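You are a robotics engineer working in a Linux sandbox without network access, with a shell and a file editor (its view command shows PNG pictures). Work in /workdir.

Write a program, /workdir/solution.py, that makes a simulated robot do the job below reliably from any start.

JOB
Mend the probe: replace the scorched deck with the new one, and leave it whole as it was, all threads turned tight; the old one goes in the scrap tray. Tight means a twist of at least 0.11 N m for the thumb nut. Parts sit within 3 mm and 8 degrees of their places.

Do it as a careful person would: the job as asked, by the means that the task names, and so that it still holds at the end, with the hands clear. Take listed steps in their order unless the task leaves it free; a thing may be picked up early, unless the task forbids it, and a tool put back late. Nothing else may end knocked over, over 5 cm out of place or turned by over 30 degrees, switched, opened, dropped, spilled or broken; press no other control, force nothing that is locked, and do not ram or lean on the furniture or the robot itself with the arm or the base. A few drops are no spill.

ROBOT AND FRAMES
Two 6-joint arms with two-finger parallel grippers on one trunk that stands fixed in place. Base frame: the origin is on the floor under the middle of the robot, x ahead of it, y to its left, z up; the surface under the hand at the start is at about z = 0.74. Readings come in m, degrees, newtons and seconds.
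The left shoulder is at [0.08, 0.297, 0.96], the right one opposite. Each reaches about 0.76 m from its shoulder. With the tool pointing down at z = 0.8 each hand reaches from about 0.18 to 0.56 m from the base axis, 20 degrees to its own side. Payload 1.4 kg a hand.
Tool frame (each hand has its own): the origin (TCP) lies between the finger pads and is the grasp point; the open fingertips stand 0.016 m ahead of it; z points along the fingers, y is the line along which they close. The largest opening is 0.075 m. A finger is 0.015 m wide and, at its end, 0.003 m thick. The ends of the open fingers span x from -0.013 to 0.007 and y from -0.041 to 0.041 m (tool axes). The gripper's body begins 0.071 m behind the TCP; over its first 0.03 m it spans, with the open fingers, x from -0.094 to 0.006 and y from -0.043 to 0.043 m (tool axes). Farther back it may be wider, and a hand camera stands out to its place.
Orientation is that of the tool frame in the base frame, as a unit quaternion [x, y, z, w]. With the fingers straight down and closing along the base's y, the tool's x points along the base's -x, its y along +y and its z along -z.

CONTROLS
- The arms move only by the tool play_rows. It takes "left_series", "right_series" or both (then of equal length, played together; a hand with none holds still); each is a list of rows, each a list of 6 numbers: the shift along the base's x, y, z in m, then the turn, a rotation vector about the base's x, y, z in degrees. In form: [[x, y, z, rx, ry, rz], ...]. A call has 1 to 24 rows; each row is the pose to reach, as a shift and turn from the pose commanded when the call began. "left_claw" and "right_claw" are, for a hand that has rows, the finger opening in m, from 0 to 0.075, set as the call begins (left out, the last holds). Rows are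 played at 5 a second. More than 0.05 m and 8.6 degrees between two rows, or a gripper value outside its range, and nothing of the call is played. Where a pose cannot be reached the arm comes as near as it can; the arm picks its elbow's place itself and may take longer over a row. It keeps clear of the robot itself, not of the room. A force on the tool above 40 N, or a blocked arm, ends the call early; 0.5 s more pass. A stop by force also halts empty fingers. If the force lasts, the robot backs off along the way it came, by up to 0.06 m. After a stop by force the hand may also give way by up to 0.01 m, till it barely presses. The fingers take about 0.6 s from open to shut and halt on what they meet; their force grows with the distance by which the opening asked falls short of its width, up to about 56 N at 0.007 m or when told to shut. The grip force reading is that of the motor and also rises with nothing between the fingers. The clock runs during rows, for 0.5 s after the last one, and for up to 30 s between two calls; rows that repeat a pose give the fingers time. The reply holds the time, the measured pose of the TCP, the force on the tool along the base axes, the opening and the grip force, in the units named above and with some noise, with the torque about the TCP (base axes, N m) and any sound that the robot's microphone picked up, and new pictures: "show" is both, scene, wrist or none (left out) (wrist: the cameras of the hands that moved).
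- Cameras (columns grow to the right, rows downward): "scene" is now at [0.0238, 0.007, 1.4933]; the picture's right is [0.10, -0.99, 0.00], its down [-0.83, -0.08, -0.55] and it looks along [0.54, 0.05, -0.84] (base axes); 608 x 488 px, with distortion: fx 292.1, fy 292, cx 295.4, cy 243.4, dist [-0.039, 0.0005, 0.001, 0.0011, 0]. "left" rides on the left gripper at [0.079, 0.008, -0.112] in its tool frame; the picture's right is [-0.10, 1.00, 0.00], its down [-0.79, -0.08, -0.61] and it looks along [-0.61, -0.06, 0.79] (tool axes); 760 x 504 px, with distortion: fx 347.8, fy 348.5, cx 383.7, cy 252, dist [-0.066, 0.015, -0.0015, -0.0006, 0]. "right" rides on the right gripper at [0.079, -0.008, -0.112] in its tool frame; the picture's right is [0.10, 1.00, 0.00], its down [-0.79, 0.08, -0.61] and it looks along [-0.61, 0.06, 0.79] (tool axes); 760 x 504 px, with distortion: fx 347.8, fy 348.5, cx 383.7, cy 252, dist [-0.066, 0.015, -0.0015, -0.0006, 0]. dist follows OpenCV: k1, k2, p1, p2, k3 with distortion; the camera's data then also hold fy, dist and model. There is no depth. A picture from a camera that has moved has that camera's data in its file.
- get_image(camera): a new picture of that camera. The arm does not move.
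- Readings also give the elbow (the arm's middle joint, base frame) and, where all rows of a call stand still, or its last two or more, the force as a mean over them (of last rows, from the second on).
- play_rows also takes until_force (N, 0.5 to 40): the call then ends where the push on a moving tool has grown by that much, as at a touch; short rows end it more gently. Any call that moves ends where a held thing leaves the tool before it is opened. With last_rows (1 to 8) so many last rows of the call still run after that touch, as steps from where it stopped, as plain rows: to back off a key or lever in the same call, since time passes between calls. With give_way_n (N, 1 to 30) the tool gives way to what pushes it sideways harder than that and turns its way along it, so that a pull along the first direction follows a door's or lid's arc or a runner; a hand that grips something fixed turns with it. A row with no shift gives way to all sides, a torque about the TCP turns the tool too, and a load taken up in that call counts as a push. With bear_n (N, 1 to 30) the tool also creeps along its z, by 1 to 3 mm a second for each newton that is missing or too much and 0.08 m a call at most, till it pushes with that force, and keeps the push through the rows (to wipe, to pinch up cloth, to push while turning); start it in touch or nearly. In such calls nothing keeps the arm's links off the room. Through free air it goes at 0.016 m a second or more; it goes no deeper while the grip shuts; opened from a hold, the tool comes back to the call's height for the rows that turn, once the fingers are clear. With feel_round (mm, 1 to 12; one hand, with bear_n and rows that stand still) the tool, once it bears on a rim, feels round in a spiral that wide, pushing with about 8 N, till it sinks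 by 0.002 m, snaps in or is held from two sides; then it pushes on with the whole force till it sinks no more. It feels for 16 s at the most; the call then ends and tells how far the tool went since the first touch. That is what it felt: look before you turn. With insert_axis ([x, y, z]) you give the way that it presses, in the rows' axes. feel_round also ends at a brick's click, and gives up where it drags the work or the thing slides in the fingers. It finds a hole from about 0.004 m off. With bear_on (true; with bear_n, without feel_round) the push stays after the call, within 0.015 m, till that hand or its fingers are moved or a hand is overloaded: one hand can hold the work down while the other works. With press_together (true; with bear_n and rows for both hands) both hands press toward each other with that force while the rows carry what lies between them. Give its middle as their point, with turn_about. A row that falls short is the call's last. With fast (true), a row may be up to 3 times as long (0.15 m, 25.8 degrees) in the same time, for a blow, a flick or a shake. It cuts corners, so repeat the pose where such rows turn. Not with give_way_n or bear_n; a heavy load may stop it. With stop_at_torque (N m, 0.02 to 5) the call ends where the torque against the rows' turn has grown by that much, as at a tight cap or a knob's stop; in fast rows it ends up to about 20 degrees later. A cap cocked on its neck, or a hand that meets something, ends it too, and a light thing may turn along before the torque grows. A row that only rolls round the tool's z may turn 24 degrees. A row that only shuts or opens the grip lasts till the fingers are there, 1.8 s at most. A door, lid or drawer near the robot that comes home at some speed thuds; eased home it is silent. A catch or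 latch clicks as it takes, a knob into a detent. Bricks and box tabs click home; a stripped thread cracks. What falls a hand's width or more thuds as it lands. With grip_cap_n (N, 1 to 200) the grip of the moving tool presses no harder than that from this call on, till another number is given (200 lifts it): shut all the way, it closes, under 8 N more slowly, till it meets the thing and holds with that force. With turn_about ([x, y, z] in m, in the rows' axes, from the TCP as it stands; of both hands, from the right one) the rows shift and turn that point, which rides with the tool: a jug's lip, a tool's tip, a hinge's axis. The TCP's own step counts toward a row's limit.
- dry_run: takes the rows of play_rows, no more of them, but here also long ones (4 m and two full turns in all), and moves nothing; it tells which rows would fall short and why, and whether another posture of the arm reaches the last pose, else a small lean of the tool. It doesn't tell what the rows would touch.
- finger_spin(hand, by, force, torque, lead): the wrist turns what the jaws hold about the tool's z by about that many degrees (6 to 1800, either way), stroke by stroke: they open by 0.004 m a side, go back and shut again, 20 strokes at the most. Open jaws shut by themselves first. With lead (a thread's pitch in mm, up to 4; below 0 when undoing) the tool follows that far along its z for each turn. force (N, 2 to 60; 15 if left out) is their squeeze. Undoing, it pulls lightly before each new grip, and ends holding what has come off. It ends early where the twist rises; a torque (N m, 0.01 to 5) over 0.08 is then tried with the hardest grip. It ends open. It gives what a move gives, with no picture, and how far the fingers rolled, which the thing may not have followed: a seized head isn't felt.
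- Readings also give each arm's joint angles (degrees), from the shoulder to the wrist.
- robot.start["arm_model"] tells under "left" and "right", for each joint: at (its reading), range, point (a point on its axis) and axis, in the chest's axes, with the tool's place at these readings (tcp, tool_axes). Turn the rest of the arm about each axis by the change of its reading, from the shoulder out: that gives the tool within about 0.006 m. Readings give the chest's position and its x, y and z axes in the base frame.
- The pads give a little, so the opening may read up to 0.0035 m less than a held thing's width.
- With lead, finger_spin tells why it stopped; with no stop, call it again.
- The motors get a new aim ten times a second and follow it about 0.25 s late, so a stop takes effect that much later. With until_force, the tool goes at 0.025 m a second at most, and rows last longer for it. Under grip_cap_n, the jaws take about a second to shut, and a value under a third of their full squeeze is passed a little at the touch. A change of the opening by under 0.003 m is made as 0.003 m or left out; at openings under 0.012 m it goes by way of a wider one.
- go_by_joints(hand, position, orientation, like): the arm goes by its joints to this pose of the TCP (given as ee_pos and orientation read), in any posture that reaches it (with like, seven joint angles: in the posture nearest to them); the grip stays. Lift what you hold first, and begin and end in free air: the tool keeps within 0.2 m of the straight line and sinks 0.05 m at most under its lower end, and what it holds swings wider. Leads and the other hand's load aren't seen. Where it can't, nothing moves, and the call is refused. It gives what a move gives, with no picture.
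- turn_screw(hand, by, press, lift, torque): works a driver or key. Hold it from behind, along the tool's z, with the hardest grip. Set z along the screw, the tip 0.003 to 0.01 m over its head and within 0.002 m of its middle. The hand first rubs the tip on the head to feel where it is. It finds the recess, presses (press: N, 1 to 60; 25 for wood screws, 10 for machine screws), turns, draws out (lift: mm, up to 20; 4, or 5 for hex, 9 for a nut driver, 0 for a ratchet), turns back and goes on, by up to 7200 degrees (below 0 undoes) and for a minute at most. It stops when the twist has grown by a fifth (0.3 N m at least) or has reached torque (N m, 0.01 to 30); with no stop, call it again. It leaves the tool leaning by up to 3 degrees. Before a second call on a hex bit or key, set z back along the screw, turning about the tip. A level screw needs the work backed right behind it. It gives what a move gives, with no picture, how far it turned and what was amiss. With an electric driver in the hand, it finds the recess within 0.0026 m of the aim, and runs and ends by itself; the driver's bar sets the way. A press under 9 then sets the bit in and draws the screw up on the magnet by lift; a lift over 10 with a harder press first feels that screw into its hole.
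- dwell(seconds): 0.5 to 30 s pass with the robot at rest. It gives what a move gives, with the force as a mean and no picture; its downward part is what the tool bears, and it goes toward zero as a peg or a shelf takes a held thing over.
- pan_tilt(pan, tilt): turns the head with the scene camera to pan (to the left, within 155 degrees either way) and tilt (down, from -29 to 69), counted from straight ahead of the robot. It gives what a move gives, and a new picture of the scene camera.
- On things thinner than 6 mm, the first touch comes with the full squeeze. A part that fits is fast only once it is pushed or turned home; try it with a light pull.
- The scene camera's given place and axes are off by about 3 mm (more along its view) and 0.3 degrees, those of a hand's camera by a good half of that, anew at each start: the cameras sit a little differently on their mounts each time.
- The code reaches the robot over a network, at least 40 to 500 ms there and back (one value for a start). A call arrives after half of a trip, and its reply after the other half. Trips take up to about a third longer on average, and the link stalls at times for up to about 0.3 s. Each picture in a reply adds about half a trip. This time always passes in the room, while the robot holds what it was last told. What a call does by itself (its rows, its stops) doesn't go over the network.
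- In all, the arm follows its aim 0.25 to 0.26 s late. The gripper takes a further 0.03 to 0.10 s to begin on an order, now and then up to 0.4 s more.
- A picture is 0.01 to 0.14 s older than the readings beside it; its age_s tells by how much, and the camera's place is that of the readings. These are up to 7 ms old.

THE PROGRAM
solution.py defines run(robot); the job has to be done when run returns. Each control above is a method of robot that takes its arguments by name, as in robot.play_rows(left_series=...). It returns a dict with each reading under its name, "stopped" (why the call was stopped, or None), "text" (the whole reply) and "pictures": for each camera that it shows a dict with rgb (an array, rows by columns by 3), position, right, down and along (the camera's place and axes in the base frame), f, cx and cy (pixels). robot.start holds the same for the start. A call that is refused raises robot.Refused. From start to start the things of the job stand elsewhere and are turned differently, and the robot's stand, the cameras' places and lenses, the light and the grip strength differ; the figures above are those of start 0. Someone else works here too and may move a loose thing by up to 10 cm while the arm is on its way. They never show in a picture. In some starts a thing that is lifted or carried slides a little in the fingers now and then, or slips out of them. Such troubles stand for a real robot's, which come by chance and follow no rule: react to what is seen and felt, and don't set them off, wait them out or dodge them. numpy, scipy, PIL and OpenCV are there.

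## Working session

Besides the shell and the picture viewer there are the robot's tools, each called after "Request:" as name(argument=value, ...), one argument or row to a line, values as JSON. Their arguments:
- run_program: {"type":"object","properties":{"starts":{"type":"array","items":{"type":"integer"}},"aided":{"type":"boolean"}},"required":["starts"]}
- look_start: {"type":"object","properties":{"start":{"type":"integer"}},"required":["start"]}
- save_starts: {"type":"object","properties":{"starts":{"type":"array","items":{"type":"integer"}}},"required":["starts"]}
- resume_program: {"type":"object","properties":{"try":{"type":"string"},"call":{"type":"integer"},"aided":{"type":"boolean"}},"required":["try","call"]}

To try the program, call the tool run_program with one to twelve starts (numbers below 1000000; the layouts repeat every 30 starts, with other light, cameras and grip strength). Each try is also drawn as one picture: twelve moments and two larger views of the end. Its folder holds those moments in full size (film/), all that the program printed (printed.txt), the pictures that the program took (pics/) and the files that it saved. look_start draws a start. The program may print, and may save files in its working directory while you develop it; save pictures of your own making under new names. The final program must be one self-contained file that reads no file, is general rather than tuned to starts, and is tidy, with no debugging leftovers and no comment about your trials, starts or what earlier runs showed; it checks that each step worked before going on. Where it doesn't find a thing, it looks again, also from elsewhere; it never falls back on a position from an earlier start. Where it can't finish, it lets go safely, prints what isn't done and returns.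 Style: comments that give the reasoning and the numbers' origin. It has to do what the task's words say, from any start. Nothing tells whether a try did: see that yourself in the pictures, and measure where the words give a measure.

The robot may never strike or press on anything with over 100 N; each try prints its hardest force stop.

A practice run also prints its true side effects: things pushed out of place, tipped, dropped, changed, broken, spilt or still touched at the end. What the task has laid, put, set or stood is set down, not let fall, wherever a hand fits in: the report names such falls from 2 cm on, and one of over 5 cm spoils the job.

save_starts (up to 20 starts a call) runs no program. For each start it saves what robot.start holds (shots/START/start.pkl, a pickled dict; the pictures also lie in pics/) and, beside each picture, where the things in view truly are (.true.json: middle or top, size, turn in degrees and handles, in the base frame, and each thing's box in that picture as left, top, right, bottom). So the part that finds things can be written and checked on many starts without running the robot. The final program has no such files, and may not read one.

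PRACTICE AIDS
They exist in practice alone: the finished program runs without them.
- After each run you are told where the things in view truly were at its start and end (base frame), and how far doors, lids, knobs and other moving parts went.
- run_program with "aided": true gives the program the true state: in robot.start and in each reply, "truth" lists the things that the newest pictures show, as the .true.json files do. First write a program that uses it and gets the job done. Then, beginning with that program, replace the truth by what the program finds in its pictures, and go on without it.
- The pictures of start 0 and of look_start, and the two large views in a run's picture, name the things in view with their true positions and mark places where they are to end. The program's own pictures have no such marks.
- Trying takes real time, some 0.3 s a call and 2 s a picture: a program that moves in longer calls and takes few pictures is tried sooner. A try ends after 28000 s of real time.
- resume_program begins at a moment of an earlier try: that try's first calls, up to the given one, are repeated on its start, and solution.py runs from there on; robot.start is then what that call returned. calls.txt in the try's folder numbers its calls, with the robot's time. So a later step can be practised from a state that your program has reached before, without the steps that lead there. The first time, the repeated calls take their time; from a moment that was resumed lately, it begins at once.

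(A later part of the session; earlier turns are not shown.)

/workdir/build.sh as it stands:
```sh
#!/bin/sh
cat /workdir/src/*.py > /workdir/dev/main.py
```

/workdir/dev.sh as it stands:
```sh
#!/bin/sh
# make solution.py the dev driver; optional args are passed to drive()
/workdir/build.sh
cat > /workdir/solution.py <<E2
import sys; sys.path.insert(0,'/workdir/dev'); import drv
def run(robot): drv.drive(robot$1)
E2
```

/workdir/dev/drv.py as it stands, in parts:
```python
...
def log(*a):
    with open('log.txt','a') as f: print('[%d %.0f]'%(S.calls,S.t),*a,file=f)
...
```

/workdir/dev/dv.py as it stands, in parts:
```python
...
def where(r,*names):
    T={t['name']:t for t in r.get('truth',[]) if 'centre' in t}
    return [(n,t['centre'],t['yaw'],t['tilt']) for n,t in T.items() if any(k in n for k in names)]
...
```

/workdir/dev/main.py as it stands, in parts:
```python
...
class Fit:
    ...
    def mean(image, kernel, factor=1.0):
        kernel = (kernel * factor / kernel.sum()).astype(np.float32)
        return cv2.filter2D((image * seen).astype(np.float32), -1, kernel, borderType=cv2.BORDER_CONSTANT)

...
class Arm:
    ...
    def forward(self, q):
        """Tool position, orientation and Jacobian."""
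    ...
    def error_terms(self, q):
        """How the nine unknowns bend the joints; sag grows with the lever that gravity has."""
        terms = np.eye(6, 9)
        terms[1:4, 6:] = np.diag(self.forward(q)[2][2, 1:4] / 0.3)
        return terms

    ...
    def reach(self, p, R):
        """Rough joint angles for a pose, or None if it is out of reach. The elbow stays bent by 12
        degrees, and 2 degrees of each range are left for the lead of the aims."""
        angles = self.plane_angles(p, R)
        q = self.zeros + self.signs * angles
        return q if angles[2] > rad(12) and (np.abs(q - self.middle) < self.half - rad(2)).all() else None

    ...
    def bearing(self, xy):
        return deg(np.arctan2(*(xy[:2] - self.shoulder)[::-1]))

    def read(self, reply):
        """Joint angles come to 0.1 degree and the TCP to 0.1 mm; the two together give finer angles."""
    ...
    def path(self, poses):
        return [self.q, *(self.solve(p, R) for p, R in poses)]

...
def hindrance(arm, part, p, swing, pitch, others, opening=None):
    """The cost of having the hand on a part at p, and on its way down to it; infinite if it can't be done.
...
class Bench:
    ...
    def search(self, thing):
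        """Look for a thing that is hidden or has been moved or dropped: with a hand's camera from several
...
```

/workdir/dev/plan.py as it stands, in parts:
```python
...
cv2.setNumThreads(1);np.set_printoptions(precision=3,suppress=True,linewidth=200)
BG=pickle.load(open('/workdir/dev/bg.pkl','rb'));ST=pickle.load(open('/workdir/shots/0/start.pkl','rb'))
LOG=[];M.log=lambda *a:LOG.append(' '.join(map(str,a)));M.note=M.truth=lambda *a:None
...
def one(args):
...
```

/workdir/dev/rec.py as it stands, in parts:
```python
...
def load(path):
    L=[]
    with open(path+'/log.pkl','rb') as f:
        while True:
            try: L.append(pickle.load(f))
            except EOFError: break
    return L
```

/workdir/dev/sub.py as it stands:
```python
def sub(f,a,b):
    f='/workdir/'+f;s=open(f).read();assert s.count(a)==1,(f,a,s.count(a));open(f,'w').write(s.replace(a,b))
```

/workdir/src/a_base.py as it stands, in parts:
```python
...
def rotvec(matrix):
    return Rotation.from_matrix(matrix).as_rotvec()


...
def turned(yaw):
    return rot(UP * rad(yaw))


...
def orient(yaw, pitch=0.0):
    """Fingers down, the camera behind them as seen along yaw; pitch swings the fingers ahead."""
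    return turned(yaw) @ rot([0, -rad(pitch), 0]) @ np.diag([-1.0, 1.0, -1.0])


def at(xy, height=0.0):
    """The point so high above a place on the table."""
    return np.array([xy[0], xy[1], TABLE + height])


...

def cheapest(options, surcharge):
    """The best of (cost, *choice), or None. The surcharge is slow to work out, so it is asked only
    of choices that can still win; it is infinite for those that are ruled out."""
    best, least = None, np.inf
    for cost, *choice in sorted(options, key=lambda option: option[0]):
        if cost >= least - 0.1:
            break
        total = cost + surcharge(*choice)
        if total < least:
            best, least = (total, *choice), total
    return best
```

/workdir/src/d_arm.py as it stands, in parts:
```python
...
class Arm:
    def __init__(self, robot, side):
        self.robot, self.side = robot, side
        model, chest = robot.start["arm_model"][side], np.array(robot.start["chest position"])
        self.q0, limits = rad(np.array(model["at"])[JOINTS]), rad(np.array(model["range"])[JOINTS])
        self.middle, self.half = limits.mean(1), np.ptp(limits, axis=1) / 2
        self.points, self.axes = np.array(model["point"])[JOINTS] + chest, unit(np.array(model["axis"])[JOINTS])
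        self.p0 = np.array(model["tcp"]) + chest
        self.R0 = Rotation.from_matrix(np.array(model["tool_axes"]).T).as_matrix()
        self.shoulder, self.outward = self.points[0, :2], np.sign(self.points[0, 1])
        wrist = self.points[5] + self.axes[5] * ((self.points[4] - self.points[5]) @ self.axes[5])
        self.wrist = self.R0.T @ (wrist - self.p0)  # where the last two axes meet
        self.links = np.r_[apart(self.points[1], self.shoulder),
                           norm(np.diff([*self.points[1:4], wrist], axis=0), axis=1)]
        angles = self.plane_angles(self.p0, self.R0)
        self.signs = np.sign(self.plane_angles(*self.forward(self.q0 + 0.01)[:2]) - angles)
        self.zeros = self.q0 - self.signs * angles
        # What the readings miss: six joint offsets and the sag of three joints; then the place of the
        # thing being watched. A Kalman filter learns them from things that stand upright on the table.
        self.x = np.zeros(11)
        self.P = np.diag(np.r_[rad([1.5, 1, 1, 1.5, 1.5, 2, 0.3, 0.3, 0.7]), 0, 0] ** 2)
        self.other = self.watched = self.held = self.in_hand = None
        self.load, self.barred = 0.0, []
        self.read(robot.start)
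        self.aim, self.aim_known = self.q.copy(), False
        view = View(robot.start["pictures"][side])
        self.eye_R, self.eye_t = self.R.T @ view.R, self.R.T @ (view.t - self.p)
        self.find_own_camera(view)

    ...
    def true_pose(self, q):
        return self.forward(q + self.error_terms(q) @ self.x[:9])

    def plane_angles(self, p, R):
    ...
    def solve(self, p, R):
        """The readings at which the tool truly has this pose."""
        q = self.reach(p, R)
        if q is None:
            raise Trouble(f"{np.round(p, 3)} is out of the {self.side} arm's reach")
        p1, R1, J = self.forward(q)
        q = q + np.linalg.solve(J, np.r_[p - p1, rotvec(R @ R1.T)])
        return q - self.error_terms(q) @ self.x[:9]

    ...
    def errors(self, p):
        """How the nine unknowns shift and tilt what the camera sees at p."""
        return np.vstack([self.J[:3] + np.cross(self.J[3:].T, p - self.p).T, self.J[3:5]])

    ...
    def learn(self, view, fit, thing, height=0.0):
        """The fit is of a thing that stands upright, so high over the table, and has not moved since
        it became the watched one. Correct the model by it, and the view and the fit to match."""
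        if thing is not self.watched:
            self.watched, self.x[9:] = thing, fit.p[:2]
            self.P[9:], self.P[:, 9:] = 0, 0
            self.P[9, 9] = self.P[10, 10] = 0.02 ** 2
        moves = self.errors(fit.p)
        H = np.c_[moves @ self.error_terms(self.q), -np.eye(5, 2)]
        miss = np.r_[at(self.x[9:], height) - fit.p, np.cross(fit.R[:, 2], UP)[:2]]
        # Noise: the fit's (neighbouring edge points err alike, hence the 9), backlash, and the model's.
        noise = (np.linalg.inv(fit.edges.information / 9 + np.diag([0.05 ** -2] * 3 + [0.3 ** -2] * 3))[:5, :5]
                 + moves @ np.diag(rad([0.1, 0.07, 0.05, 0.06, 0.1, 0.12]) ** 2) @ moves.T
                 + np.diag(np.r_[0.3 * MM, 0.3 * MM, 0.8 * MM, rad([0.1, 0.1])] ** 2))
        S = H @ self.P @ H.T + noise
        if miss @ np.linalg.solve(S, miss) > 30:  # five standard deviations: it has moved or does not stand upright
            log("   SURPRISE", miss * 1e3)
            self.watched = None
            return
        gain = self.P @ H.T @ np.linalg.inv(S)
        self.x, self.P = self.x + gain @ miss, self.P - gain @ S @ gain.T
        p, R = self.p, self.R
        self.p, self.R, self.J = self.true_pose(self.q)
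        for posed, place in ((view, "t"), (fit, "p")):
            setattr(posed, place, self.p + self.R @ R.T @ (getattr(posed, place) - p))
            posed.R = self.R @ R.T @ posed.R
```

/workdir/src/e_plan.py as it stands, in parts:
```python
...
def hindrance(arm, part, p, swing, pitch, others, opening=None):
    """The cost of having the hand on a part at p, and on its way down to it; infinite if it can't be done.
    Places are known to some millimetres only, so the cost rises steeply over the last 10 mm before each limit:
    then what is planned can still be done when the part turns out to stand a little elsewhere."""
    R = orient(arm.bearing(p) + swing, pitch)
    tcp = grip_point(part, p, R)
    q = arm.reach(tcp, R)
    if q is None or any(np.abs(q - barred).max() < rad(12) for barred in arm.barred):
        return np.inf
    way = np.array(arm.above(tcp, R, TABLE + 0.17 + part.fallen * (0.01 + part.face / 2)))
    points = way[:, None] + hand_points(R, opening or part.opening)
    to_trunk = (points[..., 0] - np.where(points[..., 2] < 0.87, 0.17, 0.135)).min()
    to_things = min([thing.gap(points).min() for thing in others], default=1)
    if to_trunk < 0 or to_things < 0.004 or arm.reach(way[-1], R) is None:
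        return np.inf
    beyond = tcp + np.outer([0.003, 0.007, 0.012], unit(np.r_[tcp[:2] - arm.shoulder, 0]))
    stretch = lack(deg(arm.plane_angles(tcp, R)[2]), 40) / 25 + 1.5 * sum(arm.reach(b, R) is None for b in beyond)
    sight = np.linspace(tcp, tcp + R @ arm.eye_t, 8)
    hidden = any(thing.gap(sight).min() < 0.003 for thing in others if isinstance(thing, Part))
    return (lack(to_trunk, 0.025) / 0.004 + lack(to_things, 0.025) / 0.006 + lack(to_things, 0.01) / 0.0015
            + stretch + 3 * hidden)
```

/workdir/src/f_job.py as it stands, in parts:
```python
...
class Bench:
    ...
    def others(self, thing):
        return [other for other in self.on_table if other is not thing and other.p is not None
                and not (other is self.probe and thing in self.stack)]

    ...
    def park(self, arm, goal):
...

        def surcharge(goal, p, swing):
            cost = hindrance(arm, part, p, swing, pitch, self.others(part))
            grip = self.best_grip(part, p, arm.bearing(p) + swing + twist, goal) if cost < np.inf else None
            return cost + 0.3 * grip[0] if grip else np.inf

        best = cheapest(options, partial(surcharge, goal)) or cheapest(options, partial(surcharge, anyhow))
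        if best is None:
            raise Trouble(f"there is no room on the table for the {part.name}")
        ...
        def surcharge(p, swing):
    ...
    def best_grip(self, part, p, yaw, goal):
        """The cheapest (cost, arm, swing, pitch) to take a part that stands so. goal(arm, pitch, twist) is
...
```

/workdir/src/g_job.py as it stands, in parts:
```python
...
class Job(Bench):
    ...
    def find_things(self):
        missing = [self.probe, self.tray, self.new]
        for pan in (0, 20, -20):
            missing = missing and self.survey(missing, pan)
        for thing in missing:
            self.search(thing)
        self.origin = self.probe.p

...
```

```bash
cd /workdir && cat > dev/t25.py <<'E'
import sys,cProfile,pstats;sys.path.insert(0,'/workdir/dev')
import plan
pr=cProfile.Profile();pr.enable()
for s in (2,5,12): plan.one((s,'same'))
pr.disable();pstats.Stats(pr).sort_stats('cumulative').print_stats(28)
E
python3 dev/t25.py | cut -c1-150 | sed 's#/workdir/dev/##' | tail -34
```

```text
   Ordered by: cumulative time
   List reduced from 372 to 28 due to restriction <28>

   ncalls  tottime  percall  cumtime  percall filename:lineno(function)
        3    0.001    0.000   64.135   21.378 plan.py:114(one)
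       72    0.000    0.000   64.106    0.890 main.py:1893(attempt)
 3558/298    0.147    0.000   52.641    0.177 main.py:98(cheapest)
       21    0.015    0.001   50.520    2.406 main.py:1770(remove)
       23    0.569    0.025   48.375    2.103 main.py:1274(park)
    81173    1.222    0.000   45.967    0.001 main.py:1035(hindrance)
    15781    0.081    0.000   39.436    0.002 main.py:1281(surcharge)
     3254    0.788    0.000   31.058    0.010 main.py:1366(best_grip)
    15606    0.250    0.000   25.424    0.002 main.py:1373(surcharge)
   380556    2.138    0.000   18.392    0.000 main.py:753(reach)
    24484    0.458    0.000   18.116    0.001 main.py:898(above)
   395171   10.341    0.000   16.279    0.000 main.py:741(plane_angles)
   169102    0.567    0.000   15.734    0.000 main.py:892(toward)
      278    0.064    0.000   13.107    0.047 main.py:1797(tray_drop)
    48772    0.167    0.000   12.731    0.000 main.py:1800(surcharge)
       17    0.005    0.000   12.366    0.727 main.py:1809(tray_drops)
   169170    0.071    0.000   12.146    0.000 {built-in method builtins.next}
   337784    0.222    0.000   12.127    0.000 main.py:896(<genexpr>)
   240515    4.355    0.000   10.935    0.000 main.py:515(gap)
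   701443    2.438    0.000    8.014    0.000 main.py:90(apart)
        4    0.000    0.000    6.345    1.586 main.py:1822(scrap)
        7    0.000    0.000    5.538    0.791 main.py:1813(into_tray)
  1878053    5.512    0.000    5.512    0.000 {method 'reduce' of 'numpy.ufunc' objects}
   430091    1.610    0.000    5.137    0.000 main.py:391(room)
        3    0.000    0.000    4.176    1.392 main.py:1416(choose_spot)
        6    0.000    0.000    4.172    0.695 main.py:1427(bother)
```

```bash
cd /workdir && PYTHONPATH=dev python3 - <<'E'
from sub import sub
sub('src/a_base.py','''def cheapest(options, surcharge):
    """The best of (cost, *choice), or None. The surcharge is slow to work out, so it is asked only
    of choices that can still win; it is infinite for those that are ruled out."""''','''def cheapest(options, *surcharges):
    """The best of (cost, *choice), or None. Surcharges are slow to work out, so they are asked only
    of choices that can still win; they are infinite for those that are ruled out."""''')
sub('src/a_base.py','''        total = cost + surcharge(*choice)
        if total < least:
            best, least = (total, *choice), total
''','''        for surcharge in surcharges:
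            cost += surcharge(*choice) if cost < least else 0
        if cost < least:
            best, least = (cost, *choice), cost
''')
sub('src/f_job.py','''        def surcharge(goal, p, swing):
            cost = hindrance(arm, part, p, swing, pitch, self.others(part))
            grip = self.best_grip(part, p, arm.bearing(p) + swing + twist, goal) if cost < np.inf else None
            return cost + 0.3 * grip[0] if grip else np.inf

        best = cheapest(options, partial(surcharge, goal)) or cheapest(options, partial(surcharge, anyhow))
''','''        def to_put(p, swing):
            return hindrance(arm, part, p, swing, pitch, self.others(part))

        def to_take(goal, p, swing):
            grip = self.best_grip(part, p, arm.bearing(p) + swing + twist, goal)
            return 0.3 * grip[0] if grip else np.inf

        best = cheapest(options, to_put, partial(to_take, goal)) or cheapest(options, to_put, partial(to_take, anyhow))
''')
E
./build.sh; (time python3 dev/plan.py same 2,5,8,32,35,38,62,65,68,92,95,98,122,125,128,152,155,158,182,185,188,212,215,218,16,46,76,106,15,45,75,105 ) 2>&1 | tail -30 | cut -c1-900
```

```text
ok 32 of 32; grips mean 18.8 max 20; cpu mean 12.2 max 18
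troubles []
tight []

real	3m17.575s
user	6m30.776s
sys	0m0.138s
```

```bash
cd /workdir && python3 -c "import ast;ast.parse(open('dev/main.py').read())" && grep -n "to_take" src/f_job.py | head -3; (python3 dev/plan.py random 1000 1240 > dev/plan_random1.txt 2>&1; tail -30 dev/plan_random1.txt | cut -c1-1200)
```

```text
229:        def to_take(goal, p, swing):
233:        best = cheapest(options, to_put, partial(to_take, goal)) or cheapest(options, to_put, partial(to_take, anyhow))
Still running in the background as job /tmp/bash_jobs.1000/0b9033d9326f (pid 11286).
```

```bash
cd /workdir; ls /tmp/bash_jobs.1000/0b9033d9326f; cat /tmp/bash_jobs.1000/0b9033d9326f/rc 2>/dev/null; pgrep -fa plan.py; cat dev/plan_random1.txt | cut -c1-1200
```

```text
pid
rc
stderr
stdout
waiter
0
ok 240 of 240; grips mean 18.6 max 20; cpu mean 13.5 max 35
troubles []
tight []
```

```bash
cd /workdir && ./dev.sh && cat solution.py && cat dev/sm.py
```

```text
import sys; sys.path.insert(0,'/workdir/dev'); import drv
def run(robot): drv.drive(robot)
import sys,re,glob,collections,numpy as np
for d in sorted(sum([glob.glob('/workdir/runs/%s*'%a) for a in sys.argv[1:]],[])):
    print('==',d[14:]);low=collections.defaultdict(list);tw=[]
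    for l in open(d+'/log.txt'):
        m=re.search(r'#(\d+) (.*?) \[.*? d \[(.*?)\] tilt ([\d.]+).*good ([\d.]+) share ([\d.]+)',l)
        if m:
            dd=np.array(m.group(3).split(),float);tag=m.group(2);g=float(m.group(5))
            if g<.6: low[tag].append('%s:%.2f'%(m.group(1),g))
            if tag.startswith('held') and (np.abs(dd).max()>2.5 or float(m.group(4))>3.5) or tag.startswith('locate') and np.abs(dd).max()>12: print('  ',l[:150].rstrip())
        if re.search('TROUBLE|!!|SURPR|REFUSED|Traceback|Error',l): print('  ',l[:170].rstrip())
        if ' twist ' in l: tw.append(l.split()[4])
    print('   low',dict(low));print('   twist',len(tw),tw[-6:])
```

Request:
run_program(
  starts=[1021,1022,1025,1028],
  aided=true,
)

```text
start 1021: the program ran to its end; ended at 1026 s after 464 calls; force stops 0; side effects: none; picture: runs/039_start1021/film.png
truly, at the start (base frame, m): probe base middle [0.52, 0.193, 0.802], turned -100.0 degrees; new deck middle [0.492, 0.113, 0.749], turned 103.0 degrees; camera deck middle [0.52, 0.193, 0.797], turned -100.0 degrees; compass deck middle [0.52, 0.193, 0.815], turned -100.0 degrees; radio deck middle [0.52, 0.193, 0.833], turned -100.0 degrees; probe shell middle [0.52, 0.193, 0.806], turned -100.0 degrees; probe lid middle [0.52, 0.193, 0.847], turned -100.0 degrees; thumb nut middle [0.52, 0.193, 0.859], turned -100.0 degrees; scorched deck middle [0.52, 0.193, 0.779], turned -100.0 degrees; scrap tray top [0.55, -0.04, 0.744], turned -90.0 degrees; scrap tray middle [0.55, -0.04, 0.752], turned -90.0 degrees
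truly, at the end (base frame, m): probe base middle [0.493, 0.196, 0.802], turned -63.0 degrees; new deck middle [0.492, 0.196, 0.779], turned -63.0 degrees; camera deck middle [0.493, 0.196, 0.797], turned -64.0 degrees; compass deck middle [0.492, 0.196, 0.815], turned -64.0 degrees; radio deck middle [0.493, 0.196, 0.833], turned -62.0 degrees; probe shell middle [0.493, 0.196, 0.806], turned -63.0 degrees; probe lid middle [0.493, 0.196, 0.847], turned -63.0 degrees; thumb nut middle [0.493, 0.196, 0.859], turned 78.0 degrees; scorched deck middle [0.548, -0.04, 0.753], turned -170.0 degrees; scrap tray top [0.55, -0.04, 0.744], turned -90.0 degrees; servo rib middle [0.468, 0.544, 0.761], turned -90.0 degrees; wing rib middle [0.467, 0.597, 0.76], turned -90.0 degrees; rear spar middle [0.54, 0.483, 0.758], turned 0.0 degrees; wing rib middle [0.472, 0.634, 0.762], turned -90.0 degrees; rib holder middle [0.472, 0.605, 0.748], turned -90.0 degrees; main spar middle [0.54, 0.447, 0.759], turned 0.0 degrees
Done t 1019.3 wall 1560

start 1022: the program ran to its end; ended at 815 s after 410 calls; force stops 0; side effects: none; picture: runs/039_start1022/film.png
truly, at the start (base frame, m): probe base middle [0.448, 0.146, 0.802], turned -61.0 degrees; new deck middle [0.73, 0.268, 0.749], turned -3.0 degrees; camera deck middle [0.448, 0.146, 0.797], turned -61.0 degrees; compass deck middle [0.448, 0.146, 0.815], turned -61.0 degrees; radio deck middle [0.448, 0.146, 0.833], turned -61.0 degrees; probe shell middle [0.448, 0.146, 0.806], turned -61.0 degrees; probe lid middle [0.448, 0.146, 0.847], turned -61.0 degrees; thumb nut middle [0.448, 0.146, 0.859], turned -61.0 degrees; scorched deck middle [0.448, 0.146, 0.779], turned -61.0 degrees;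 scrap tray top [0.697, 0.062, 0.744], turned 48.0 degrees
truly, at the end (base frame, m): probe base middle [0.454, 0.15, 0.802], turned 81.0 degrees; new deck middle [0.454, 0.15, 0.779], turned 80.0 degrees; camera deck middle [0.454, 0.15, 0.797], turned 80.0 degrees; compass deck middle [0.454, 0.15, 0.815], turned 80.0 degrees; radio deck middle [0.454, 0.15, 0.833], turned 81.0 degrees; probe shell middle [0.454, 0.15, 0.806], turned 79.0 degrees; probe lid middle [0.454, 0.15, 0.847], turned 80.0 degrees; thumb nut middle [0.454, 0.15, 0.859], turned 70.0 degrees; scorched deck middle [0.687, 0.06, 0.753], turned -82.0 degrees; scrap tray top [0.697, 0.062, 0.744], turned 48.0 degrees
Done t 809.3 wall 1239

start 1025: the program ran to its end; ended at 772 s after 411 calls; force stops 0; side effects: none; picture: runs/039_start1025/film.png
truly, at the start (base frame, m): probe base middle [0.532, 0.266, 0.802], turned -140.0 degrees; new deck middle [0.679, 0.249, 0.749], turned -4.0 degrees; camera deck middle [0.532, 0.266, 0.797], turned -140.0 degrees; compass deck middle [0.532, 0.266, 0.815], turned -140.0 degrees; radio deck middle [0.532, 0.266, 0.833], turned -140.0 degrees; probe shell middle [0.532, 0.266, 0.806], turned -140.0 degrees; probe lid middle [0.532, 0.266, 0.847], turned -140.0 degrees; thumb nut middle [0.532, 0.266, 0.859], turned -140.0 degrees; scorched deck middle [0.532, 0.266, 0.779], turned -140.0 degrees; scrap tray top [0.7, 0.06, 0.744], turned -90.0 degrees
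truly, at the end (base frame, m): probe base middle [0.529, 0.264, 0.802], turned -50.0 degrees; new deck middle [0.529, 0.264, 0.779], turned -50.0 degrees; camera deck middle [0.529, 0.264, 0.797], turned -50.0 degrees; compass deck middle [0.529, 0.264, 0.815], turned -50.0 degrees; radio deck middle [0.529, 0.264, 0.833], turned -50.0 degrees; probe shell middle [0.529, 0.264, 0.806], turned -50.0 degrees; probe lid middle [0.529, 0.264, 0.847], turned -52.0 degrees; thumb nut middle [0.529, 0.264, 0.859], turned 87.0 degrees; scorched deck middle [0.705, 0.087, 0.753], turned -157.0 degrees; scrap tray top [0.701, 0.064, 0.744], turned -91.0 degrees
Done t 766.4 wall 1338

start 1028: the program ran to its end; ended at 800 s after 444 calls; force stops 0; side effects: none; picture: runs/039_start1028/film.png
truly, at the start (base frame, m): probe base middle [0.461, 0.229, 0.802], turned -179.0 degrees; new deck middle [0.301, 0.181, 0.749], turned -120.0 degrees; camera deck middle [0.461, 0.229, 0.797], turned -179.0 degrees; compass deck middle [0.461, 0.229, 0.815], turned -179.0 degrees; radio deck middle [0.461, 0.229, 0.833], turned -179.0 degrees; probe shell middle [0.461, 0.229, 0.806], turned -179.0 degrees; probe lid middle [0.461, 0.229, 0.847], turned -179.0 degrees; thumb nut middle [0.461, 0.229, 0.859], turned -179.0 degrees; scorched deck middle [0.461, 0.229, 0.779], turned -179.0 degrees; scrap tray top [0.585, 0.107, 0.744], turned 88.0 degrees; scrap tray middle [0.585, 0.107, 0.752], turned 88.0 degrees; main spar middle [0.59, 0.497, 0.759], turned 0.0 degrees
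truly, at the end (base frame, m): probe base middle [0.452, 0.236, 0.802], turned -153.0 degrees; new deck middle [0.452, 0.236, 0.779], turned -153.0 degrees; camera deck middle [0.453, 0.236, 0.797], turned -152.0 degrees; compass deck middle [0.453, 0.236, 0.815], turned -153.0 degrees; radio deck middle [0.453, 0.236, 0.833], turned -153.0 degrees; probe shell middle [0.452, 0.236, 0.806], turned -152.0 degrees; probe lid middle [0.453, 0.236, 0.847], turned -152.0 degrees; thumb nut middle [0.452, 0.236, 0.859], turned -13.0 degrees; scorched deck middle [0.583, 0.108, 0.753], turned -177.0 degrees; scrap tray top [0.585, 0.107, 0.744], turned 88.0 degrees; servo rib middle [0.518, 0.594, 0.761], turned -90.0 degrees; wing rib middle [0.517, 0.647, 0.76], turned -90.0 degrees; rear spar middle [0.59, 0.533, 0.758], turned 0.0 degrees; main spar middle [0.59, 0.497, 0.759], turned 0.0 degrees; wing rib middle [0.522, 0.684, 0.762], turned -90.0 degrees; rib holder middle [0.522, 0.655, 0.748], turned -90.0 degrees
Done t 795.7 wall 1398
```

```bash
cd /workdir && sed -i "s/if re.search('TROUBLE|!!|SURPR|REFUSED|Traceback|Error',l):/if re.search('TROUBLE|!!|SURPR|REFUSED|Traceback|Error',l) and not re.search(r'far: \\\\d+.\\\\] None',l):/" dev/sm.py && python3 dev/sm.py 039; grep -E "STEP|PICK|PARK|CARRY|SCRAP|CALIB" runs/039_start1021/log.txt | cut -c1-120; tail -22 runs/039_start1021/log.txt | cut -c1-200
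```

```text
== 039_start1021
   [6 16]     #1 locate probe [505.4 200.  734.3] d [-14.2   6.6  -5.7] tilt 5.3 yaw 0 good 0.92 share 0.80 | true err [-15.   7.  -6.] yaw 100 tilt 0
   [23 63]     #12 locate new deck [518.  109.9 740.6] d [26.9 -3.2  0.6] tilt 0.1 yaw 0 good 0.97 share 1.00 | true err [26. -3.  1.] yaw -103 tilt 0
   [279 629]     #217 held shell [348.2 260.9 844.4] d [ 3.7 -0.6  0.4] tilt 3.8 yaw 0 good 0.66 share 0.79 | true err [24. -1.  2.] yaw 99 tilt 4
   [436 966]     #292 locate scorched deck [360.4  43.2 738. ] d [-18.8  -5.3  -4. ] tilt 1.6 yaw -0 good 0.92 share 1.00 | true err [ 3. -8. -2.] yaw 12
   low {'probe': ['67:0.58'], 'held shell': ['215:0.59'], 'base': ['283:0.56']}
   twist 26 ['0.115', '0.150', '0.120', '0.155', '0.195', '0.235']
== 039_start1022
   low {}
   twist 16 ['0.120', '0.135', '0.170', '0.175', '0.190', '0.205']
== 039_start1025
   [6 13]     #1 locate probe [525.1 256.7 735.8] d [-14.8  -8.2  -4.2] tilt 3.6 yaw -0 good 0.85 share 0.84 | true err [-7. -9. -4.] yaw 140 tilt 0
   [394 741]     #282 locate scrap tray [730.4  74.5 733.4] d [22.3 12.9 -9.8] tilt 1.1 yaw -0 good 0.70 share 0.75 | true err [30. 15. -7.] yaw 90 tilt
   low {'probe': ['64:0.57', '74:0.58', '76:0.59', '218:0.58'], 'held shell': ['73:0.57', '75:0.58', '77:0.57', '206:0.57', '208:0.56']}
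   twist 36 ['0.115', '0.135', '0.135', '0.170', '0.190', '0.205']
== 039_start1028
   low {'probe': ['112:0.56', '221:0.58', '223:0.56', '227:0.59', '229:0.50', '233:0.49']}
   twist 26 ['0.105', '0.105', '0.140', '0.160', '0.215', '0.185']
[0 0] STEP 0 find the probe, the new deck and the tray wall 0
[5 10] STEP 1 choose a place to work wall 8
[5 10] STEP 2 bring the probe near wall 10
[5 10] PICK probe left 0 15 [519.63 193.39 740.  ] cost 0.8
[10 23] CARRY [350. 260. 740.] -12.77650935645172 [0.   0.   0.02]
[15 34] STEP 3 measure the arm's errors wall 49
[19 49] CALIBRATED [-0.05 -0.65 -0.37 -4.76  0.16 -0.22 -0.24 -0.01 -0.29]
[19 49] STEP 4 look over the table wall 60
[22 58] STEP 5 lay the new deck ready wall 66
[22 58] PICK new deck left 0 0 [491.16 113.07 740.  ] cost 0.3
[23 63] PICK new deck left 0 15 [518.04 109.85 740.49] cost 0.8
[36 87] PARK new deck left 0 [380. 155. 740.] cost 0.7
[42 100] STEP 6 take off the nut wall 103
[77 214] PARK nut left 0 [305. 380. 740.] cost 0.6
[82 224] STEP 7 take off the lid wall 296
[91 241] PARK lid left 0 [455. 350. 740.] cost 0.7
[96 251] STEP 8 take off the shell wall 323
[107 274] PARK shell left 0 [455. 260. 740.] cost 0.6
[112 284] STEP 9 take off the radio deck wall 361
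[122 304] PARK radio deck left 0 [290.  95. 740.] cost 0.9
[127 314] STEP 10 take off the compass deck wall 398
[137 334] PARK compass deck left 0 [515. 305. 740.] cost 0.9
[142 345] STEP 11 take off the camera deck wall 434
[153 369] PARK camera deck left -45 [260. 170. 740.] cost 1.1
[158 381] STEP 12 take off the scorched deck wall 473
[168 404] PARK scorched deck left 0 [380.  50. 740.] cost 2.0
[173 422] STEP 13 put on the new deck wall 526
[173 422] PICK new deck left -95 -12 [375.15 156.22 739.27] cost 2.7
[198 474] STEP 14 put on the camera deck wall 578
[198 474] PICK camera deck left -45 0 [255.09 173.85 739.6 ] cost 1.7
[219 516] STEP 15 put on the compass deck wall 619
[219 516] PICK compass deck left 0 0 [514.7  302.99 739.71] cost 0.0
[238 552] STEP 16 put on the radio deck wall 656
[238 552] PICK radio deck left 0 0 [286.9   96.51 740.3 ] cost 0.0
[262 595] STEP 17 put on the shell wall 702
[262 595] PICK shell left 0 0 [451.97 258.66 740.18] cost 0.0
[307 676] STEP 18 put on the lid wall 805
[307 676] PICK lid left 0 0 [453.12 350.07 739.46] cost 0.0
[326 712] STEP 19 put on the nut wall 844
[326 712] PICK nut left 0 0 [301.53 380.25 739.39] cost 0.0
[351 757] STEP 20 screw the nut down wall 891
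[370 827] STEP 21 tighten the nut wall 1022
[434 956] STEP 22 put the scorched deck in the tray wall 1483
[434 956] PICK scorched deck right 0 27 [379.17  48.52 741.99] cost 2.9
[436 966] PICK scorched deck right 0 27 [364.82  46.94 740.33] cost 2.9
[442 978] SCRAP right [array([0., 0., 0.]), -20, 0] [552.93 -41.63 744.  ] 26.96678566298909 cost 0.6
[444 984] SCRAP right [array([0., 0., 0.]), -20, 0] [559.29 -48.02 744.  ] 26.933858393258465 cost 0.6
[448 991] STEP 23 put the probe back wall 1520
[448 991] PICK probe left 45 0 [335.01 263.16 740.08] cost 0.5
[456 1009] CARRY [519.63 193.39 740.  ] 75.6128620676887 [0.   0.   0.02]
[442 978]     #300 held scorched deck [369.7  48.3 740.3] d [ 0.9 -0.3 -0.1] tilt 0.3 yaw -36 good 0.80 share 0.79 | true err [12. -3.  0.] yaw 93 tilt 0
[442 978] SCRAP right [array([0., 0., 0.]), -20, 0] [552.93 -41.63 744.  ] 26.96678566298909 cost 0.6
[444 984]     #301 held scorched deck [552.5 -38.9 805.9] d [-0.5  0.   0.2] tilt 0.6 yaw -76 good 0.93 share 0.79 | true err [12. -7.  1.] yaw 93 tilt 1
[444 984]     #302 locate scrap tray [559.3 -48.  742.2] d [ 6.4 -6.4  2.2] tilt 0.3 yaw 92 good 0.94 share 0.74 | true err [ 9. -8.  2.] yaw -178 tilt 0
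[444 984] SCRAP right [array([0., 0., 0.]), -20, 0] [559.29 -48.02 744.  ] 26.933858393258465 cost 0.6
[445 986]     #303 held scorched deck [558.1 -49.8 778.5] d [ 0.8  0.1 -0.3] tilt 0.6 yaw -77 good 0.81 share 0.80 | true err [13. -8. -1.] yaw 93 tilt 0
[445 986]     #304 locate scrap tray [560.1 -49.  742.6] d [ 0.8 -1.   0.3] tilt 0.3 yaw 92 good 0.90 share 0.73 | true err [10. -9.  3.] yaw -178 tilt 0
[446 988]    down [ 0.55  0.97 -1.02] [-0.3  0.3  0.8]
[448 991]     #305 locate scorched deck [560.  -46.  744.2] d [-0.7  2.   1. ] tilt 0.3 yaw -77 good 0.91 share 1.00 | true err [12. -6.  0.] yaw 93 tilt 0
[448 991]     #306 keyed scorched deck [560.  -46.  744.2] d [-0.7  1.9  1. ] tilt 0.3 yaw -78 good 0.89 share 1.00 | true err [12. -6.  0.] yaw 92 tilt 0
[448 991] STEP 23 put the probe back wall 1520
[448 991] PICK probe left 45 0 [335.01 263.16 740.08] cost 0.5
[451 1000]     #307 locate probe [336.5 261.3 739.9] d [ 1.5 -1.8 -0.2] tilt 0.2 yaw -38 good 0.88 share 1.00 | true err [22. -2. -0.] yaw 63 tilt 0
[452 1002]     #308 locate probe [336.7 262.  739.7] d [ 0.2  0.6 -0.2] tilt 0.0 yaw -38 good 0.92 share 0.93 | true err [23. -1. -0.] yaw 63 tilt 0
[455 1007]     #309 locate probe [336.5 261.8 739.7] d [-0.2 -0.2  0.1] tilt 0.1 yaw 0 good 0.90 share 0.88 | true err [22. -1. -0.] yaw 101 tilt 0
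[456 1009]    shut probe [ 0.96 -1.01  0.24] 0.0226
[456 1009]     #310 held probe [336.5 262.5 739.9] d [0.1 0.3 0.2] tilt 0.3 yaw -38 good 0.92 share 0.89 | true err [22. -0. -0.] yaw 63 tilt 0
[456 1009] CARRY [519.63 193.39 740.  ] 75.6128620676887 [0.   0.   0.02]
[457 1011]     #311 held probe [332.1 262.1 758.5] d [-0.1  0.1  0. ] tilt 0.5 yaw -38 good 0.95 share 0.89 | true err [21. -1.  1.] yaw 63 tilt 0
[458 1014]     #312 held probe [522.  192.7 765.7] d [-0.1  0.1 -0. ] tilt 0.7 yaw -0 good 0.95 share 0.89 | true err [23. -2.  2.] yaw 63 tilt 1
[459 1016]    down [-3.39  0.69  0.48] [1.3 0.1 1.5]
[461 1019]     #313 locate probe [515.5 194.9 740.7] d [-0.5  1.2  0.2] tilt 0.2 yaw 0 good 0.91 share 0.95 | true err [22. -1.  1.] yaw 63 tilt 0
```

```bash
cd /workdir && python3 - <<'E'
import re,glob,numpy as np
np.set_printoptions(precision=1,suppress=True,linewidth=200)
for d in sorted(glob.glob('runs/028*')+glob.glob('runs/029*')+glob.glob('runs/036*')+glob.glob('runs/039*')):
    try: L=open(d+'/log.txt').read().split('\n')
    except: continue
    E=[(m.group(1),np.array(m.group(3).split(),float),float(m.group(2))) for l in L if (m:=re.search(r'#\d+ (\w+ \w+).*tilt ([\d.]+) yaw.*true err \[(.*?)\]',l))]
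    if len(E)<50: continue
    sv=[l for l in L if 'survey probe' in l];c=[l for l in L if 'CALIB' in l]
    print(d[5:].ljust(14),'first',E[0][1],E[0][2],'mid',np.median([e[1] for e in E[20:200]],0),c[0].split('TED')[1] if c else '')
E
grep -n "survey probe" runs/039_start10*/log.txt | cut -c1-120
```

```text
028_start1     first [-14.   6.  -6.] 5.2 mid [23. -3.  0.]  [ 0.34 -0.69 -0.37 -4.72  0.21 -0.36 -0.22 -0.   -0.18]
028_start10    first [9. 0. 0.] 2.1 mid [-8. -1.  0.]  [-0.24 -0.69  0.46  1.71 -0.94  0.19 -0.24 -0.11 -0.15]
028_start4     first [12. -2.  2.] 3.7 mid [-8. -7.  0.]  [-0.59 -0.42  0.18  1.72 -2.9   1.52 -0.25 -0.12 -0.24]
028_start7     first [ 7.  2. -2.] 2.3 mid [-11.  -4.   0.]  [ 0.12 -0.34  0.51  2.06 -1.19 -0.03 -0.01 -0.11 -0.51]
028_start8     first [-4.  4. -1.] 1.7 mid [ 5. -3.  0.]  [ 0.13 -0.57  0.21 -1.08 -1.04  1.11 -0.11  0.01  0.02]
028_start9     first [-3. -1. -2.] 1.5 mid [5. 2. 0.]  [ 0.28 -0.71  0.14 -1.16  1.16  0.56 -0.26 -0.06 -0.16]
029_start11    first [ 2. -5. -2.] 1.8 mid [-5.  5.  0.]  [ 0.07 -0.45  0.31  1.24  1.87 -3.18 -0.1  -0.07 -0.22]
029_start12    first [8. 3. 1.] 2.8 mid [-10.  -2.   0.]  [-0.41 -0.58  0.55  1.83 -2.52 -2.38 -0.17 -0.13 -0.35]
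029_start14    first [-2.  3. -3.] 1.7 mid [ 5. -4.  0.]  [ 0.11 -0.43 -0.17 -1.05 -0.75 -0.1  -0.14 -0.08 -0.21]
029_start15    first [-2. -3. -3.] 1.5 mid [4. 3. 0.]  [ 0.17 -0.74 -0.09 -0.34  1.47 -0.08 -0.24 -0.08 -0.16]
029_start17    first [-7. -5. -2.] 2.9 mid [4. 4. 0.]  [ 0.56 -0.69  0.07 -0.82  2.22 -2.   -0.28 -0.1  -0.27]
029_start18    first [-1.  1. -2.] 0.5 mid [-2. -2.  0.]  [-0.05 -0.76  0.39  0.16 -0.36  0.35 -0.15 -0.18 -0.7 ]
029_start20    first [-10.  -4.  -1.] 3.8 mid [15.  4.  0.]  [-0.28 -0.4  -0.46 -3.02  0.78  0.11 -0.22 -0.03 -0.27]
029_start21    first [-1. -6. -3.] 2.0 mid [-1.  4.  0.]  [-0.16 -0.61  0.15  0.66  1.98  2.43 -0.11 -0.03 -0.13]
036_start16    first [-6.  0. -2.] 1.6 mid [ 3. -1.  0.]  [ 0.33 -0.42  0.31 -0.65  1.65 -1.93 -0.04 -0.12 -0.41]
036_start17    first [-8. -5. -2.] 2.8 mid [4. 4. 0.]  [ 0.5  -0.73  0.07 -0.83  2.22 -1.98 -0.28 -0.13 -0.36]
036_start22    first [ 6.  1. -0.] 1.5 mid [-5.  0.  0.]  [-0.38 -0.7   0.3   1.18 -0.18  2.2  -0.25 -0.13 -0.23]
036_start23    first [-7.  2. -1.] 2.6 mid [10.  0.  0.]  [ 0.4  -0.42 -0.03 -2.01  1.03  0.7  -0.02  0.01 -0.11]
036_start26    first [-3.  2. -3.] 1.4 mid [-2. -5.  0.]  [-0.1  -0.23  0.01  0.32 -1.44  2.77  0.02 -0.01 -0.07]
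036_start27    first [-5.  7. -4.] 2.9 mid [10. -2.  0.]  [-0.34 -0.66 -0.33 -1.7  -2.16 -1.99 -0.26 -0.09 -0.33]
036_start28    first [-6. -9. -2.] 2.7 mid [1. 4. 0.]  [ 0.84 -0.48  0.19 -0.33  2.87 -3.28  0.02 -0.05 -0.28]
036_start29    first [-0.  1. -2.] 0.5 mid [-1. -2.  0.]  [-0.17 -0.64  0.31  0.05 -0.59  1.68 -0.11 -0.05 -0.22]
039_start1021  first [-15.   7.  -6.] 5.3 mid [23. -1.  0.]  [-0.05 -0.65 -0.37 -4.76  0.16 -0.22 -0.24 -0.01 -0.29]
039_start1022  first [ 2.  1. -1.] 1.2 mid [-1. -4.  0.]  [-0.26 -0.36  0.12  0.22 -1.3   1.44 -0.16 -0.04 -0.2 ]
039_start1025  first [-7. -9. -4.] 3.6 mid [11.  3.  0.]  [ 0.72 -0.61 -0.3  -1.78  1.75 -4.27 -0.18 -0.07 -0.3 ]
039_start1028  first [-5.  4. -2.] 1.9 mid [ 6. -2.  0.]  [-0.36 -0.57 -0.09 -1.12 -1.    1.06 -0.12 -0.09 -0.53]
runs/039_start1021/log.txt:2:[5 10] survey probe [(array([519.63, 193.39]), np.float64(0.94)), (array([502.47,  -6.87]),
runs/039_start1022/log.txt:2:[5 9] survey probe [(array([451.59, 146.92]), np.float64(0.9)), (array([652.98,  66.52]), n
runs/039_start1025/log.txt:2:[5 8] survey probe [(array([539.91, 264.94]), np.float64(0.96)), (array([781.83,  20.05]), 
runs/039_start1028/log.txt:2:[5 8] survey probe [(array([458.63, 231.38]), np.float64(0.92)), (array([532.35,  68.65]), 
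```

```bash
cd /workdir && cat > dev/t26.py <<'E'
import sys,re,glob,pickle;sys.path.insert(0,'/workdir/dev')
from drv import *
np.set_printoptions(precision=1,suppress=True,linewidth=200)
res={}
for d in sorted(glob.glob('runs/028*')+glob.glob('runs/029*')+glob.glob('runs/036*')+glob.glob('runs/039*')):
    try: L=open(d+'/log.txt').read().split('\n');job=pickle.load(open(d+'/st/12.pkl','rb'))[0]
    except Exception as e: print(d,e);continue
    E=[(np.array(m.group(2).split(),float),np.array(m.group(3).split(),float)) for l in L if (m:=re.search(r'#\d+ (locate \w+).*?\[(.*?)\].*true err \[(.*?)\]',l))]
    if len(E)<30: continue
    a=job.worker;err=np.median([e[1] for e in E[12:50]],0)[:2];row=[]
    for name,q in [('start',a.q0)]+[('%.2f/%.2f/%d'%(r,z,b),a.reach(np.r_[a.shoulder,z]+turned(-b*a.outward)@[r,0,0],orient(-b*a.outward))) for r,z,b in((.25,.9,0),(.3,.8,0),(.35,.8,0),(.3,.8,15),(.35,.8,15),(.35,.8,30))]:
        s=a.forward(q)[2][:2]@a.error_terms(q)@a.x[:9]*1e3;res.setdefault(name,[]).append(err-s);row.append(err-s)
    print(d[5:].ljust(14),'err',err,'left over',*row)
    if '1021' in d: print([(e[0][:2].round().tolist(),e[1][:2].tolist()) for e in E[12:50:2]])
for k,v in res.items(): print(k,np.mean(v,0),np.std(v,0))
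E
python3 dev/t26.py
```

```text
028_start1     err [23.5 -3. ] left over [2. 2.] [-0.4 -2.3] [-1.4 -2. ] [-1.1 -1.7] [-0.3  4.4] [0.1 4.6] [ 2.8 10.4]
028_start10    err [-8. -1.] left over [-0.   1.7] [0.2 0.6] [0.1 0.3] [0.1 0. ] [ 0.1 -1.8] [ 0.1 -2.1] [-0.5 -4.1]
028_start4     err [-8. -7.] left over [ 1.  -4.4] [-0.4 -0.2] [-0.3 -0.9] [-0.2 -1.5] [ 1.  -3.1] [ 0.9 -3.7] [ 1.5 -6.1]
028_start7     err [-11.  -4.] left over [-1.9  2. ] [-0.6 -0.3] [-0.6 -0.4] [-0.5 -0.6] [-0.  -3.3] [-0.  -3.4] [-0.2 -6.3]
028_start8     err [ 4. -4.] left over [0.  0.4] [-0.9  0.1] [-1.4  0.2] [-1.3  0.3] [-0.1  1.5] [0.  1.5] [1.6 2.4]
028_start9     err [5. 2.] left over [0.3 1.6] [0.2 0.2] [-0.3  0.6] [-0.3  0.9] [-0.5  2. ] [-0.4  2.3] [-0.1  3.6]
029_start11    err [-5.  5.] left over [ 2.2 -0.9] [ 0.9 -2.7] [ 0.8 -2.6] [ 0.9 -2.5] [-1.4 -3.9] [-1.2 -3.8] [-3.6 -4.5]
029_start12    err [-10.  -2.] left over [0.2 0.7] [-0.1  1.6] [-0.   1.2] [-0.1  0.8] [ 0.4 -1.5] [ 0.3 -1.9] [-0.1 -4.5]
029_start14    err [ 5. -4.] left over [-1.1 -0.4] [-2.3 -1.4] [-2.7 -1.2] [-2.4 -1.1] [-1.7  0.7] [-1.4  0.8] [0.  2.3]
029_start15    err [4. 2.] left over [ 1.  -1.2] [ 0.7 -1.8] [-0.  -1.7] [ 0.2 -1.5] [-0.9 -0.5] [-0.6 -0.4] [-1.1  0.9]
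029_start17    err [4. 3.] left over [-0.8 -0.5] [-0.6 -2.7] [-1.1 -2.2] [-0.9 -1.8] [-2.3 -0.7] [-2.  -0.3] [-2.6  1.3]
029_start18    err [-1. -2.] left over [ 1.3 -1. ] [ 0.7 -0.9] [ 0.2 -1. ] [ 0.3 -1. ] [ 0.4 -1.3] [ 0.5 -1.4] [ 0.6 -1.8]
029_start20    err [15.  4.] left over [ 1.8 -2.4] [-0.4  0.5] [-1.3  0.3] [-1.  0.] [-1.7  4.6] [-1.5  4.3] [-0.8  8.6]
029_start21    err [-1.  4.] left over [ 1.1 -0.7] [ 0.9 -0.6] [ 0.4 -0.8] [ 0.5 -1. ] [-0.9 -1. ] [-0.8 -1.2] [-2.2 -1.1]
036_start16    err [ 3.  -1.5] left over [-0.5  2.6] [-0.3  3.3] [-0.3  3. ] [-0.2  2.7] [-1.3  2. ] [-1.2  1.7] [-1.9  0.5]
036_start17    err [4. 4.] left over [-0.5 -0.1] [ 0.1 -2. ] [-0.4 -1.6] [-0.3 -1.2] [-1.7 -0.3] [-1.5  0.1] [-2.3  1.6]
036_start22    err [-5. -1.] left over [ 0.9 -1.2] [ 0.6 -0.5] [ 0.3 -0.9] [ 0.4 -1.3] [ 0.1 -2.3] [ 0.1 -2.6] [-0.5 -3.9]
036_start23    err [ 9.  -0.5] left over [-0.5 -3.2] [-1.8 -1.4] [-2.4 -1.1] [-2.1 -0.8] [-2.1  1.9] [-1.8  2.1] [-0.7  4.8]
036_start26    err [-2. -6.] left over [-0.6 -0.2] [-1.4 -0.1] [-1.7 -0.2] [-1.6 -0.3] [-0.3 -0.5] [-0.1 -0.6] [ 1.2 -1.3]
036_start27    err [11. -2.] left over [1.7 1.8] [0.3 1.1] [-0.6  0.9] [-0.2  0.6] [0.6 3.8] [0.9 3.4] [2.6 5.9]
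036_start28    err [1. 4.] left over [-1.  -2.8] [-1.3 -3.3] [-1.7 -2.6] [-1.4 -1.8] [-3.3 -1.6] [-2.9 -1. ] [-4.   0.2]
036_start29    err [-0.5 -2. ] left over [0.7 0.7] [-0.   0.4] [-0.6  0.2] [-0.5 -0.1] [-0.   0.1] [-0.  -0.1] [ 0.5 -0.3]
039_start1021  err [24. -1.] left over [4.2 6.2] [ 0.6 -1.8] [-0.4 -1.8] [-0.1 -1.9] [0.2 4.5] [0.5 4.4] [ 2.7 10.3]
[([517.0, 109.0], [25.0, -4.0]), ([343.0, 262.0], [22.0, 0.0]), ([344.0, 261.0], [23.0, -1.0]), ([344.0, 262.0], [24.0, -1.0]), ([344.0, 261.0], [24.0, -2.0]), ([343.0, 262.0], [23.0, -1.0]), ([344.0, 262.0], [24.0, -1.0]), ([344.0, 261.0], [24.0, -1.0]), ([345.0, 261.0], [25.0, -1.0]), ([344.0, 262.0], [24.0, -0.0]), ([345.0, 262.0], [25.0, -0.0]), ([344.0, 261.0], [24.0, -1.0]), ([345.0, 261.0], [25.0, -1.0]), ([342.0, 262.0], [21.0, 1.0]), ([344.0, 262.0], [23.0, -0.0]), ([374.0, 157.0], [24.0, -3.0]), ([374.0, 156.0], [24.0, -4.0]), ([256.0, 174.0], [23.0, -4.0]), ([256.0, 173.0], [24.0, -5.0])]
039_start1022  err [-2. -4.] left over [-0.5 -0.6] [-1.1 -0.3] [-1.2 -0.6] [-1.2 -0.9] [-0.4 -0.9] [-0.4 -1.2] [ 0.3 -1.7]
039_start1025  err [11.  3.] left over [ 1.8 -1.6] [ 0.1 -2. ] [-0.9 -1.4] [-0.6 -0.8] [-1.6  1.8] [-1.2  2.3] [-0.9  5.5]
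039_start1028  err [ 6. -2.] left over [0.8 1. ] [-0.6  0.4] [-1.4  0. ] [-1.1 -0.3] [-0.6  1.9] [-0.5  1.5] [0.7 3. ]
start [ 0.5 -0. ] [1.3 2.1]
0.25/0.90/0 [-0.3 -0.6] [0.8 1.5]
0.30/0.80/0 [-0.7 -0.6] [0.8 1.3]
0.35/0.80/0 [-0.6 -0.6] [0.8 1.1]
0.30/0.80/15 [-0.7  0.2] [1.  2.4]
0.35/0.80/15 [-0.5  0.2] [0.9 2.4]
0.35/0.80/30 [-0.3  1. ] [1.8 4.6]
```

```bash
cd /workdir && PYTHONPATH=dev python3 - <<'E'
from sub import sub
sub('src/d_arm.py','''        self.other = self.watched = self.held = self.in_hand = None
''','''        # The errors turn the tool by degrees, but where it points down ahead of the shoulder they move it by a
        # few mm only. So the model shifts the whole arm back by what they would do there.
        usual = self.reach(at(self.shoulder + [0.3, 0], 0.06), orient(0))
        self.shift_terms = np.vstack([-self.forward(usual)[2][:2] @ self.error_terms(usual), np.zeros(9)])
        self.other = self.watched = self.held = self.in_hand = None
''')
sub('src/d_arm.py','''        return self.forward(q + self.error_terms(q) @ self.x[:9])
''','''        p, R, J = self.forward(q + self.error_terms(q) @ self.x[:9])
        return p + self.shift_terms @ self.x[:9], R, J
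''')
sub('src/d_arm.py','np.r_[p - p1, rotvec(R @ R1.T)])','np.r_[p - p1 - self.shift_terms @ self.x[:9], rotvec(R @ R1.T)])')
sub('src/d_arm.py','''"""How the nine unknowns shift and tilt what the camera sees at p."""''','''"""How errors of the six joints shift and tilt what the camera sees at p."""''')
sub('src/d_arm.py','''        H = np.c_[moves @ self.error_terms(self.q), -np.eye(5, 2)]
''','''        H = np.c_[moves @ self.error_terms(self.q) + np.eye(5, 3) @ self.shift_terms, -np.eye(5, 2)]
''')
sub('src/d_arm.py','''        p, R = self.p, self.R
        self.p, self.R, self.J = self.true_pose(self.q)
        for posed''','''        self.shoulder = (self.points[0] + self.shift_terms @ self.x[:9])[:2]
        p, R = self.p, self.R
        self.p, self.R, self.J = self.true_pose(self.q)
        for posed''')
sub('src/e_plan.py','to_trunk = (points[..., 0] - np.where(points[..., 2] < 0.87, 0.17, 0.135)).min()','to_trunk = (points[..., 0] - arm.shoulder[0] - np.where(points[..., 2] < 0.87, 0.11, 0.075)).min()')
sub('src/g_job.py','''        for thing in missing:
            self.search(thing)
        self.origin''','''        for thing in missing or [self.probe]:  # a first close look also shows the worst of the arm's errors
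            self.search(thing)
        self.origin''')
E
grep -n "origin" src/*.py | head
```

```text
src/b_vision.py:97:        """The silhouette of a block that reaches so far from the origin."""
src/b_vision.py:224:    """Try a shape all over these 40 mm tiles of the table, in each pose (shift of its origin, R). Returns
src/c_parts.py:3:# The things of the job. Sizes are measured on close pictures of them; a thing's origin is the
src/g_job.py:16:    origin = spot = None  # where the probe stood, and where it is worked on
src/g_job.py:28:        self.origin = self.probe.p
src/g_job.py:43:            origin, probe.p = probe.p, p
src/g_job.py:45:            probe.p = origin
src/g_job.py:536:        yield "put the probe back", self.move_probe, self.origin
```

```bash
cd /workdir && PYTHONPATH=dev python3 - <<'E'
from sub import sub
sub('src/g_job.py','''        for thing in missing or [self.probe]:  # a first close look also shows the worst of the arm's errors
            self.search(thing)
        self.origin = self.probe.p
''','''        for thing in dict.fromkeys([*missing, self.probe]):  # a close look at the probe also shows the arm's errors
            self.search(thing)
        self.origin = self.probe.p = at(self.probe.p)
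''')
E
./dev.sh; python3 dev/plan.py same 0,1,2,5,16,23 | cut -c1-300; awk 'length>120' src/*.py | grep -v "log(" | head
```

```text
ok 6 of 6; grips mean 18.8 max 19; cpu mean 11.0 max 16
troubles []
tight []
            if part in self.decks:  # on the probe the rod may have hidden its key hole; on the table it is in plain sight
```

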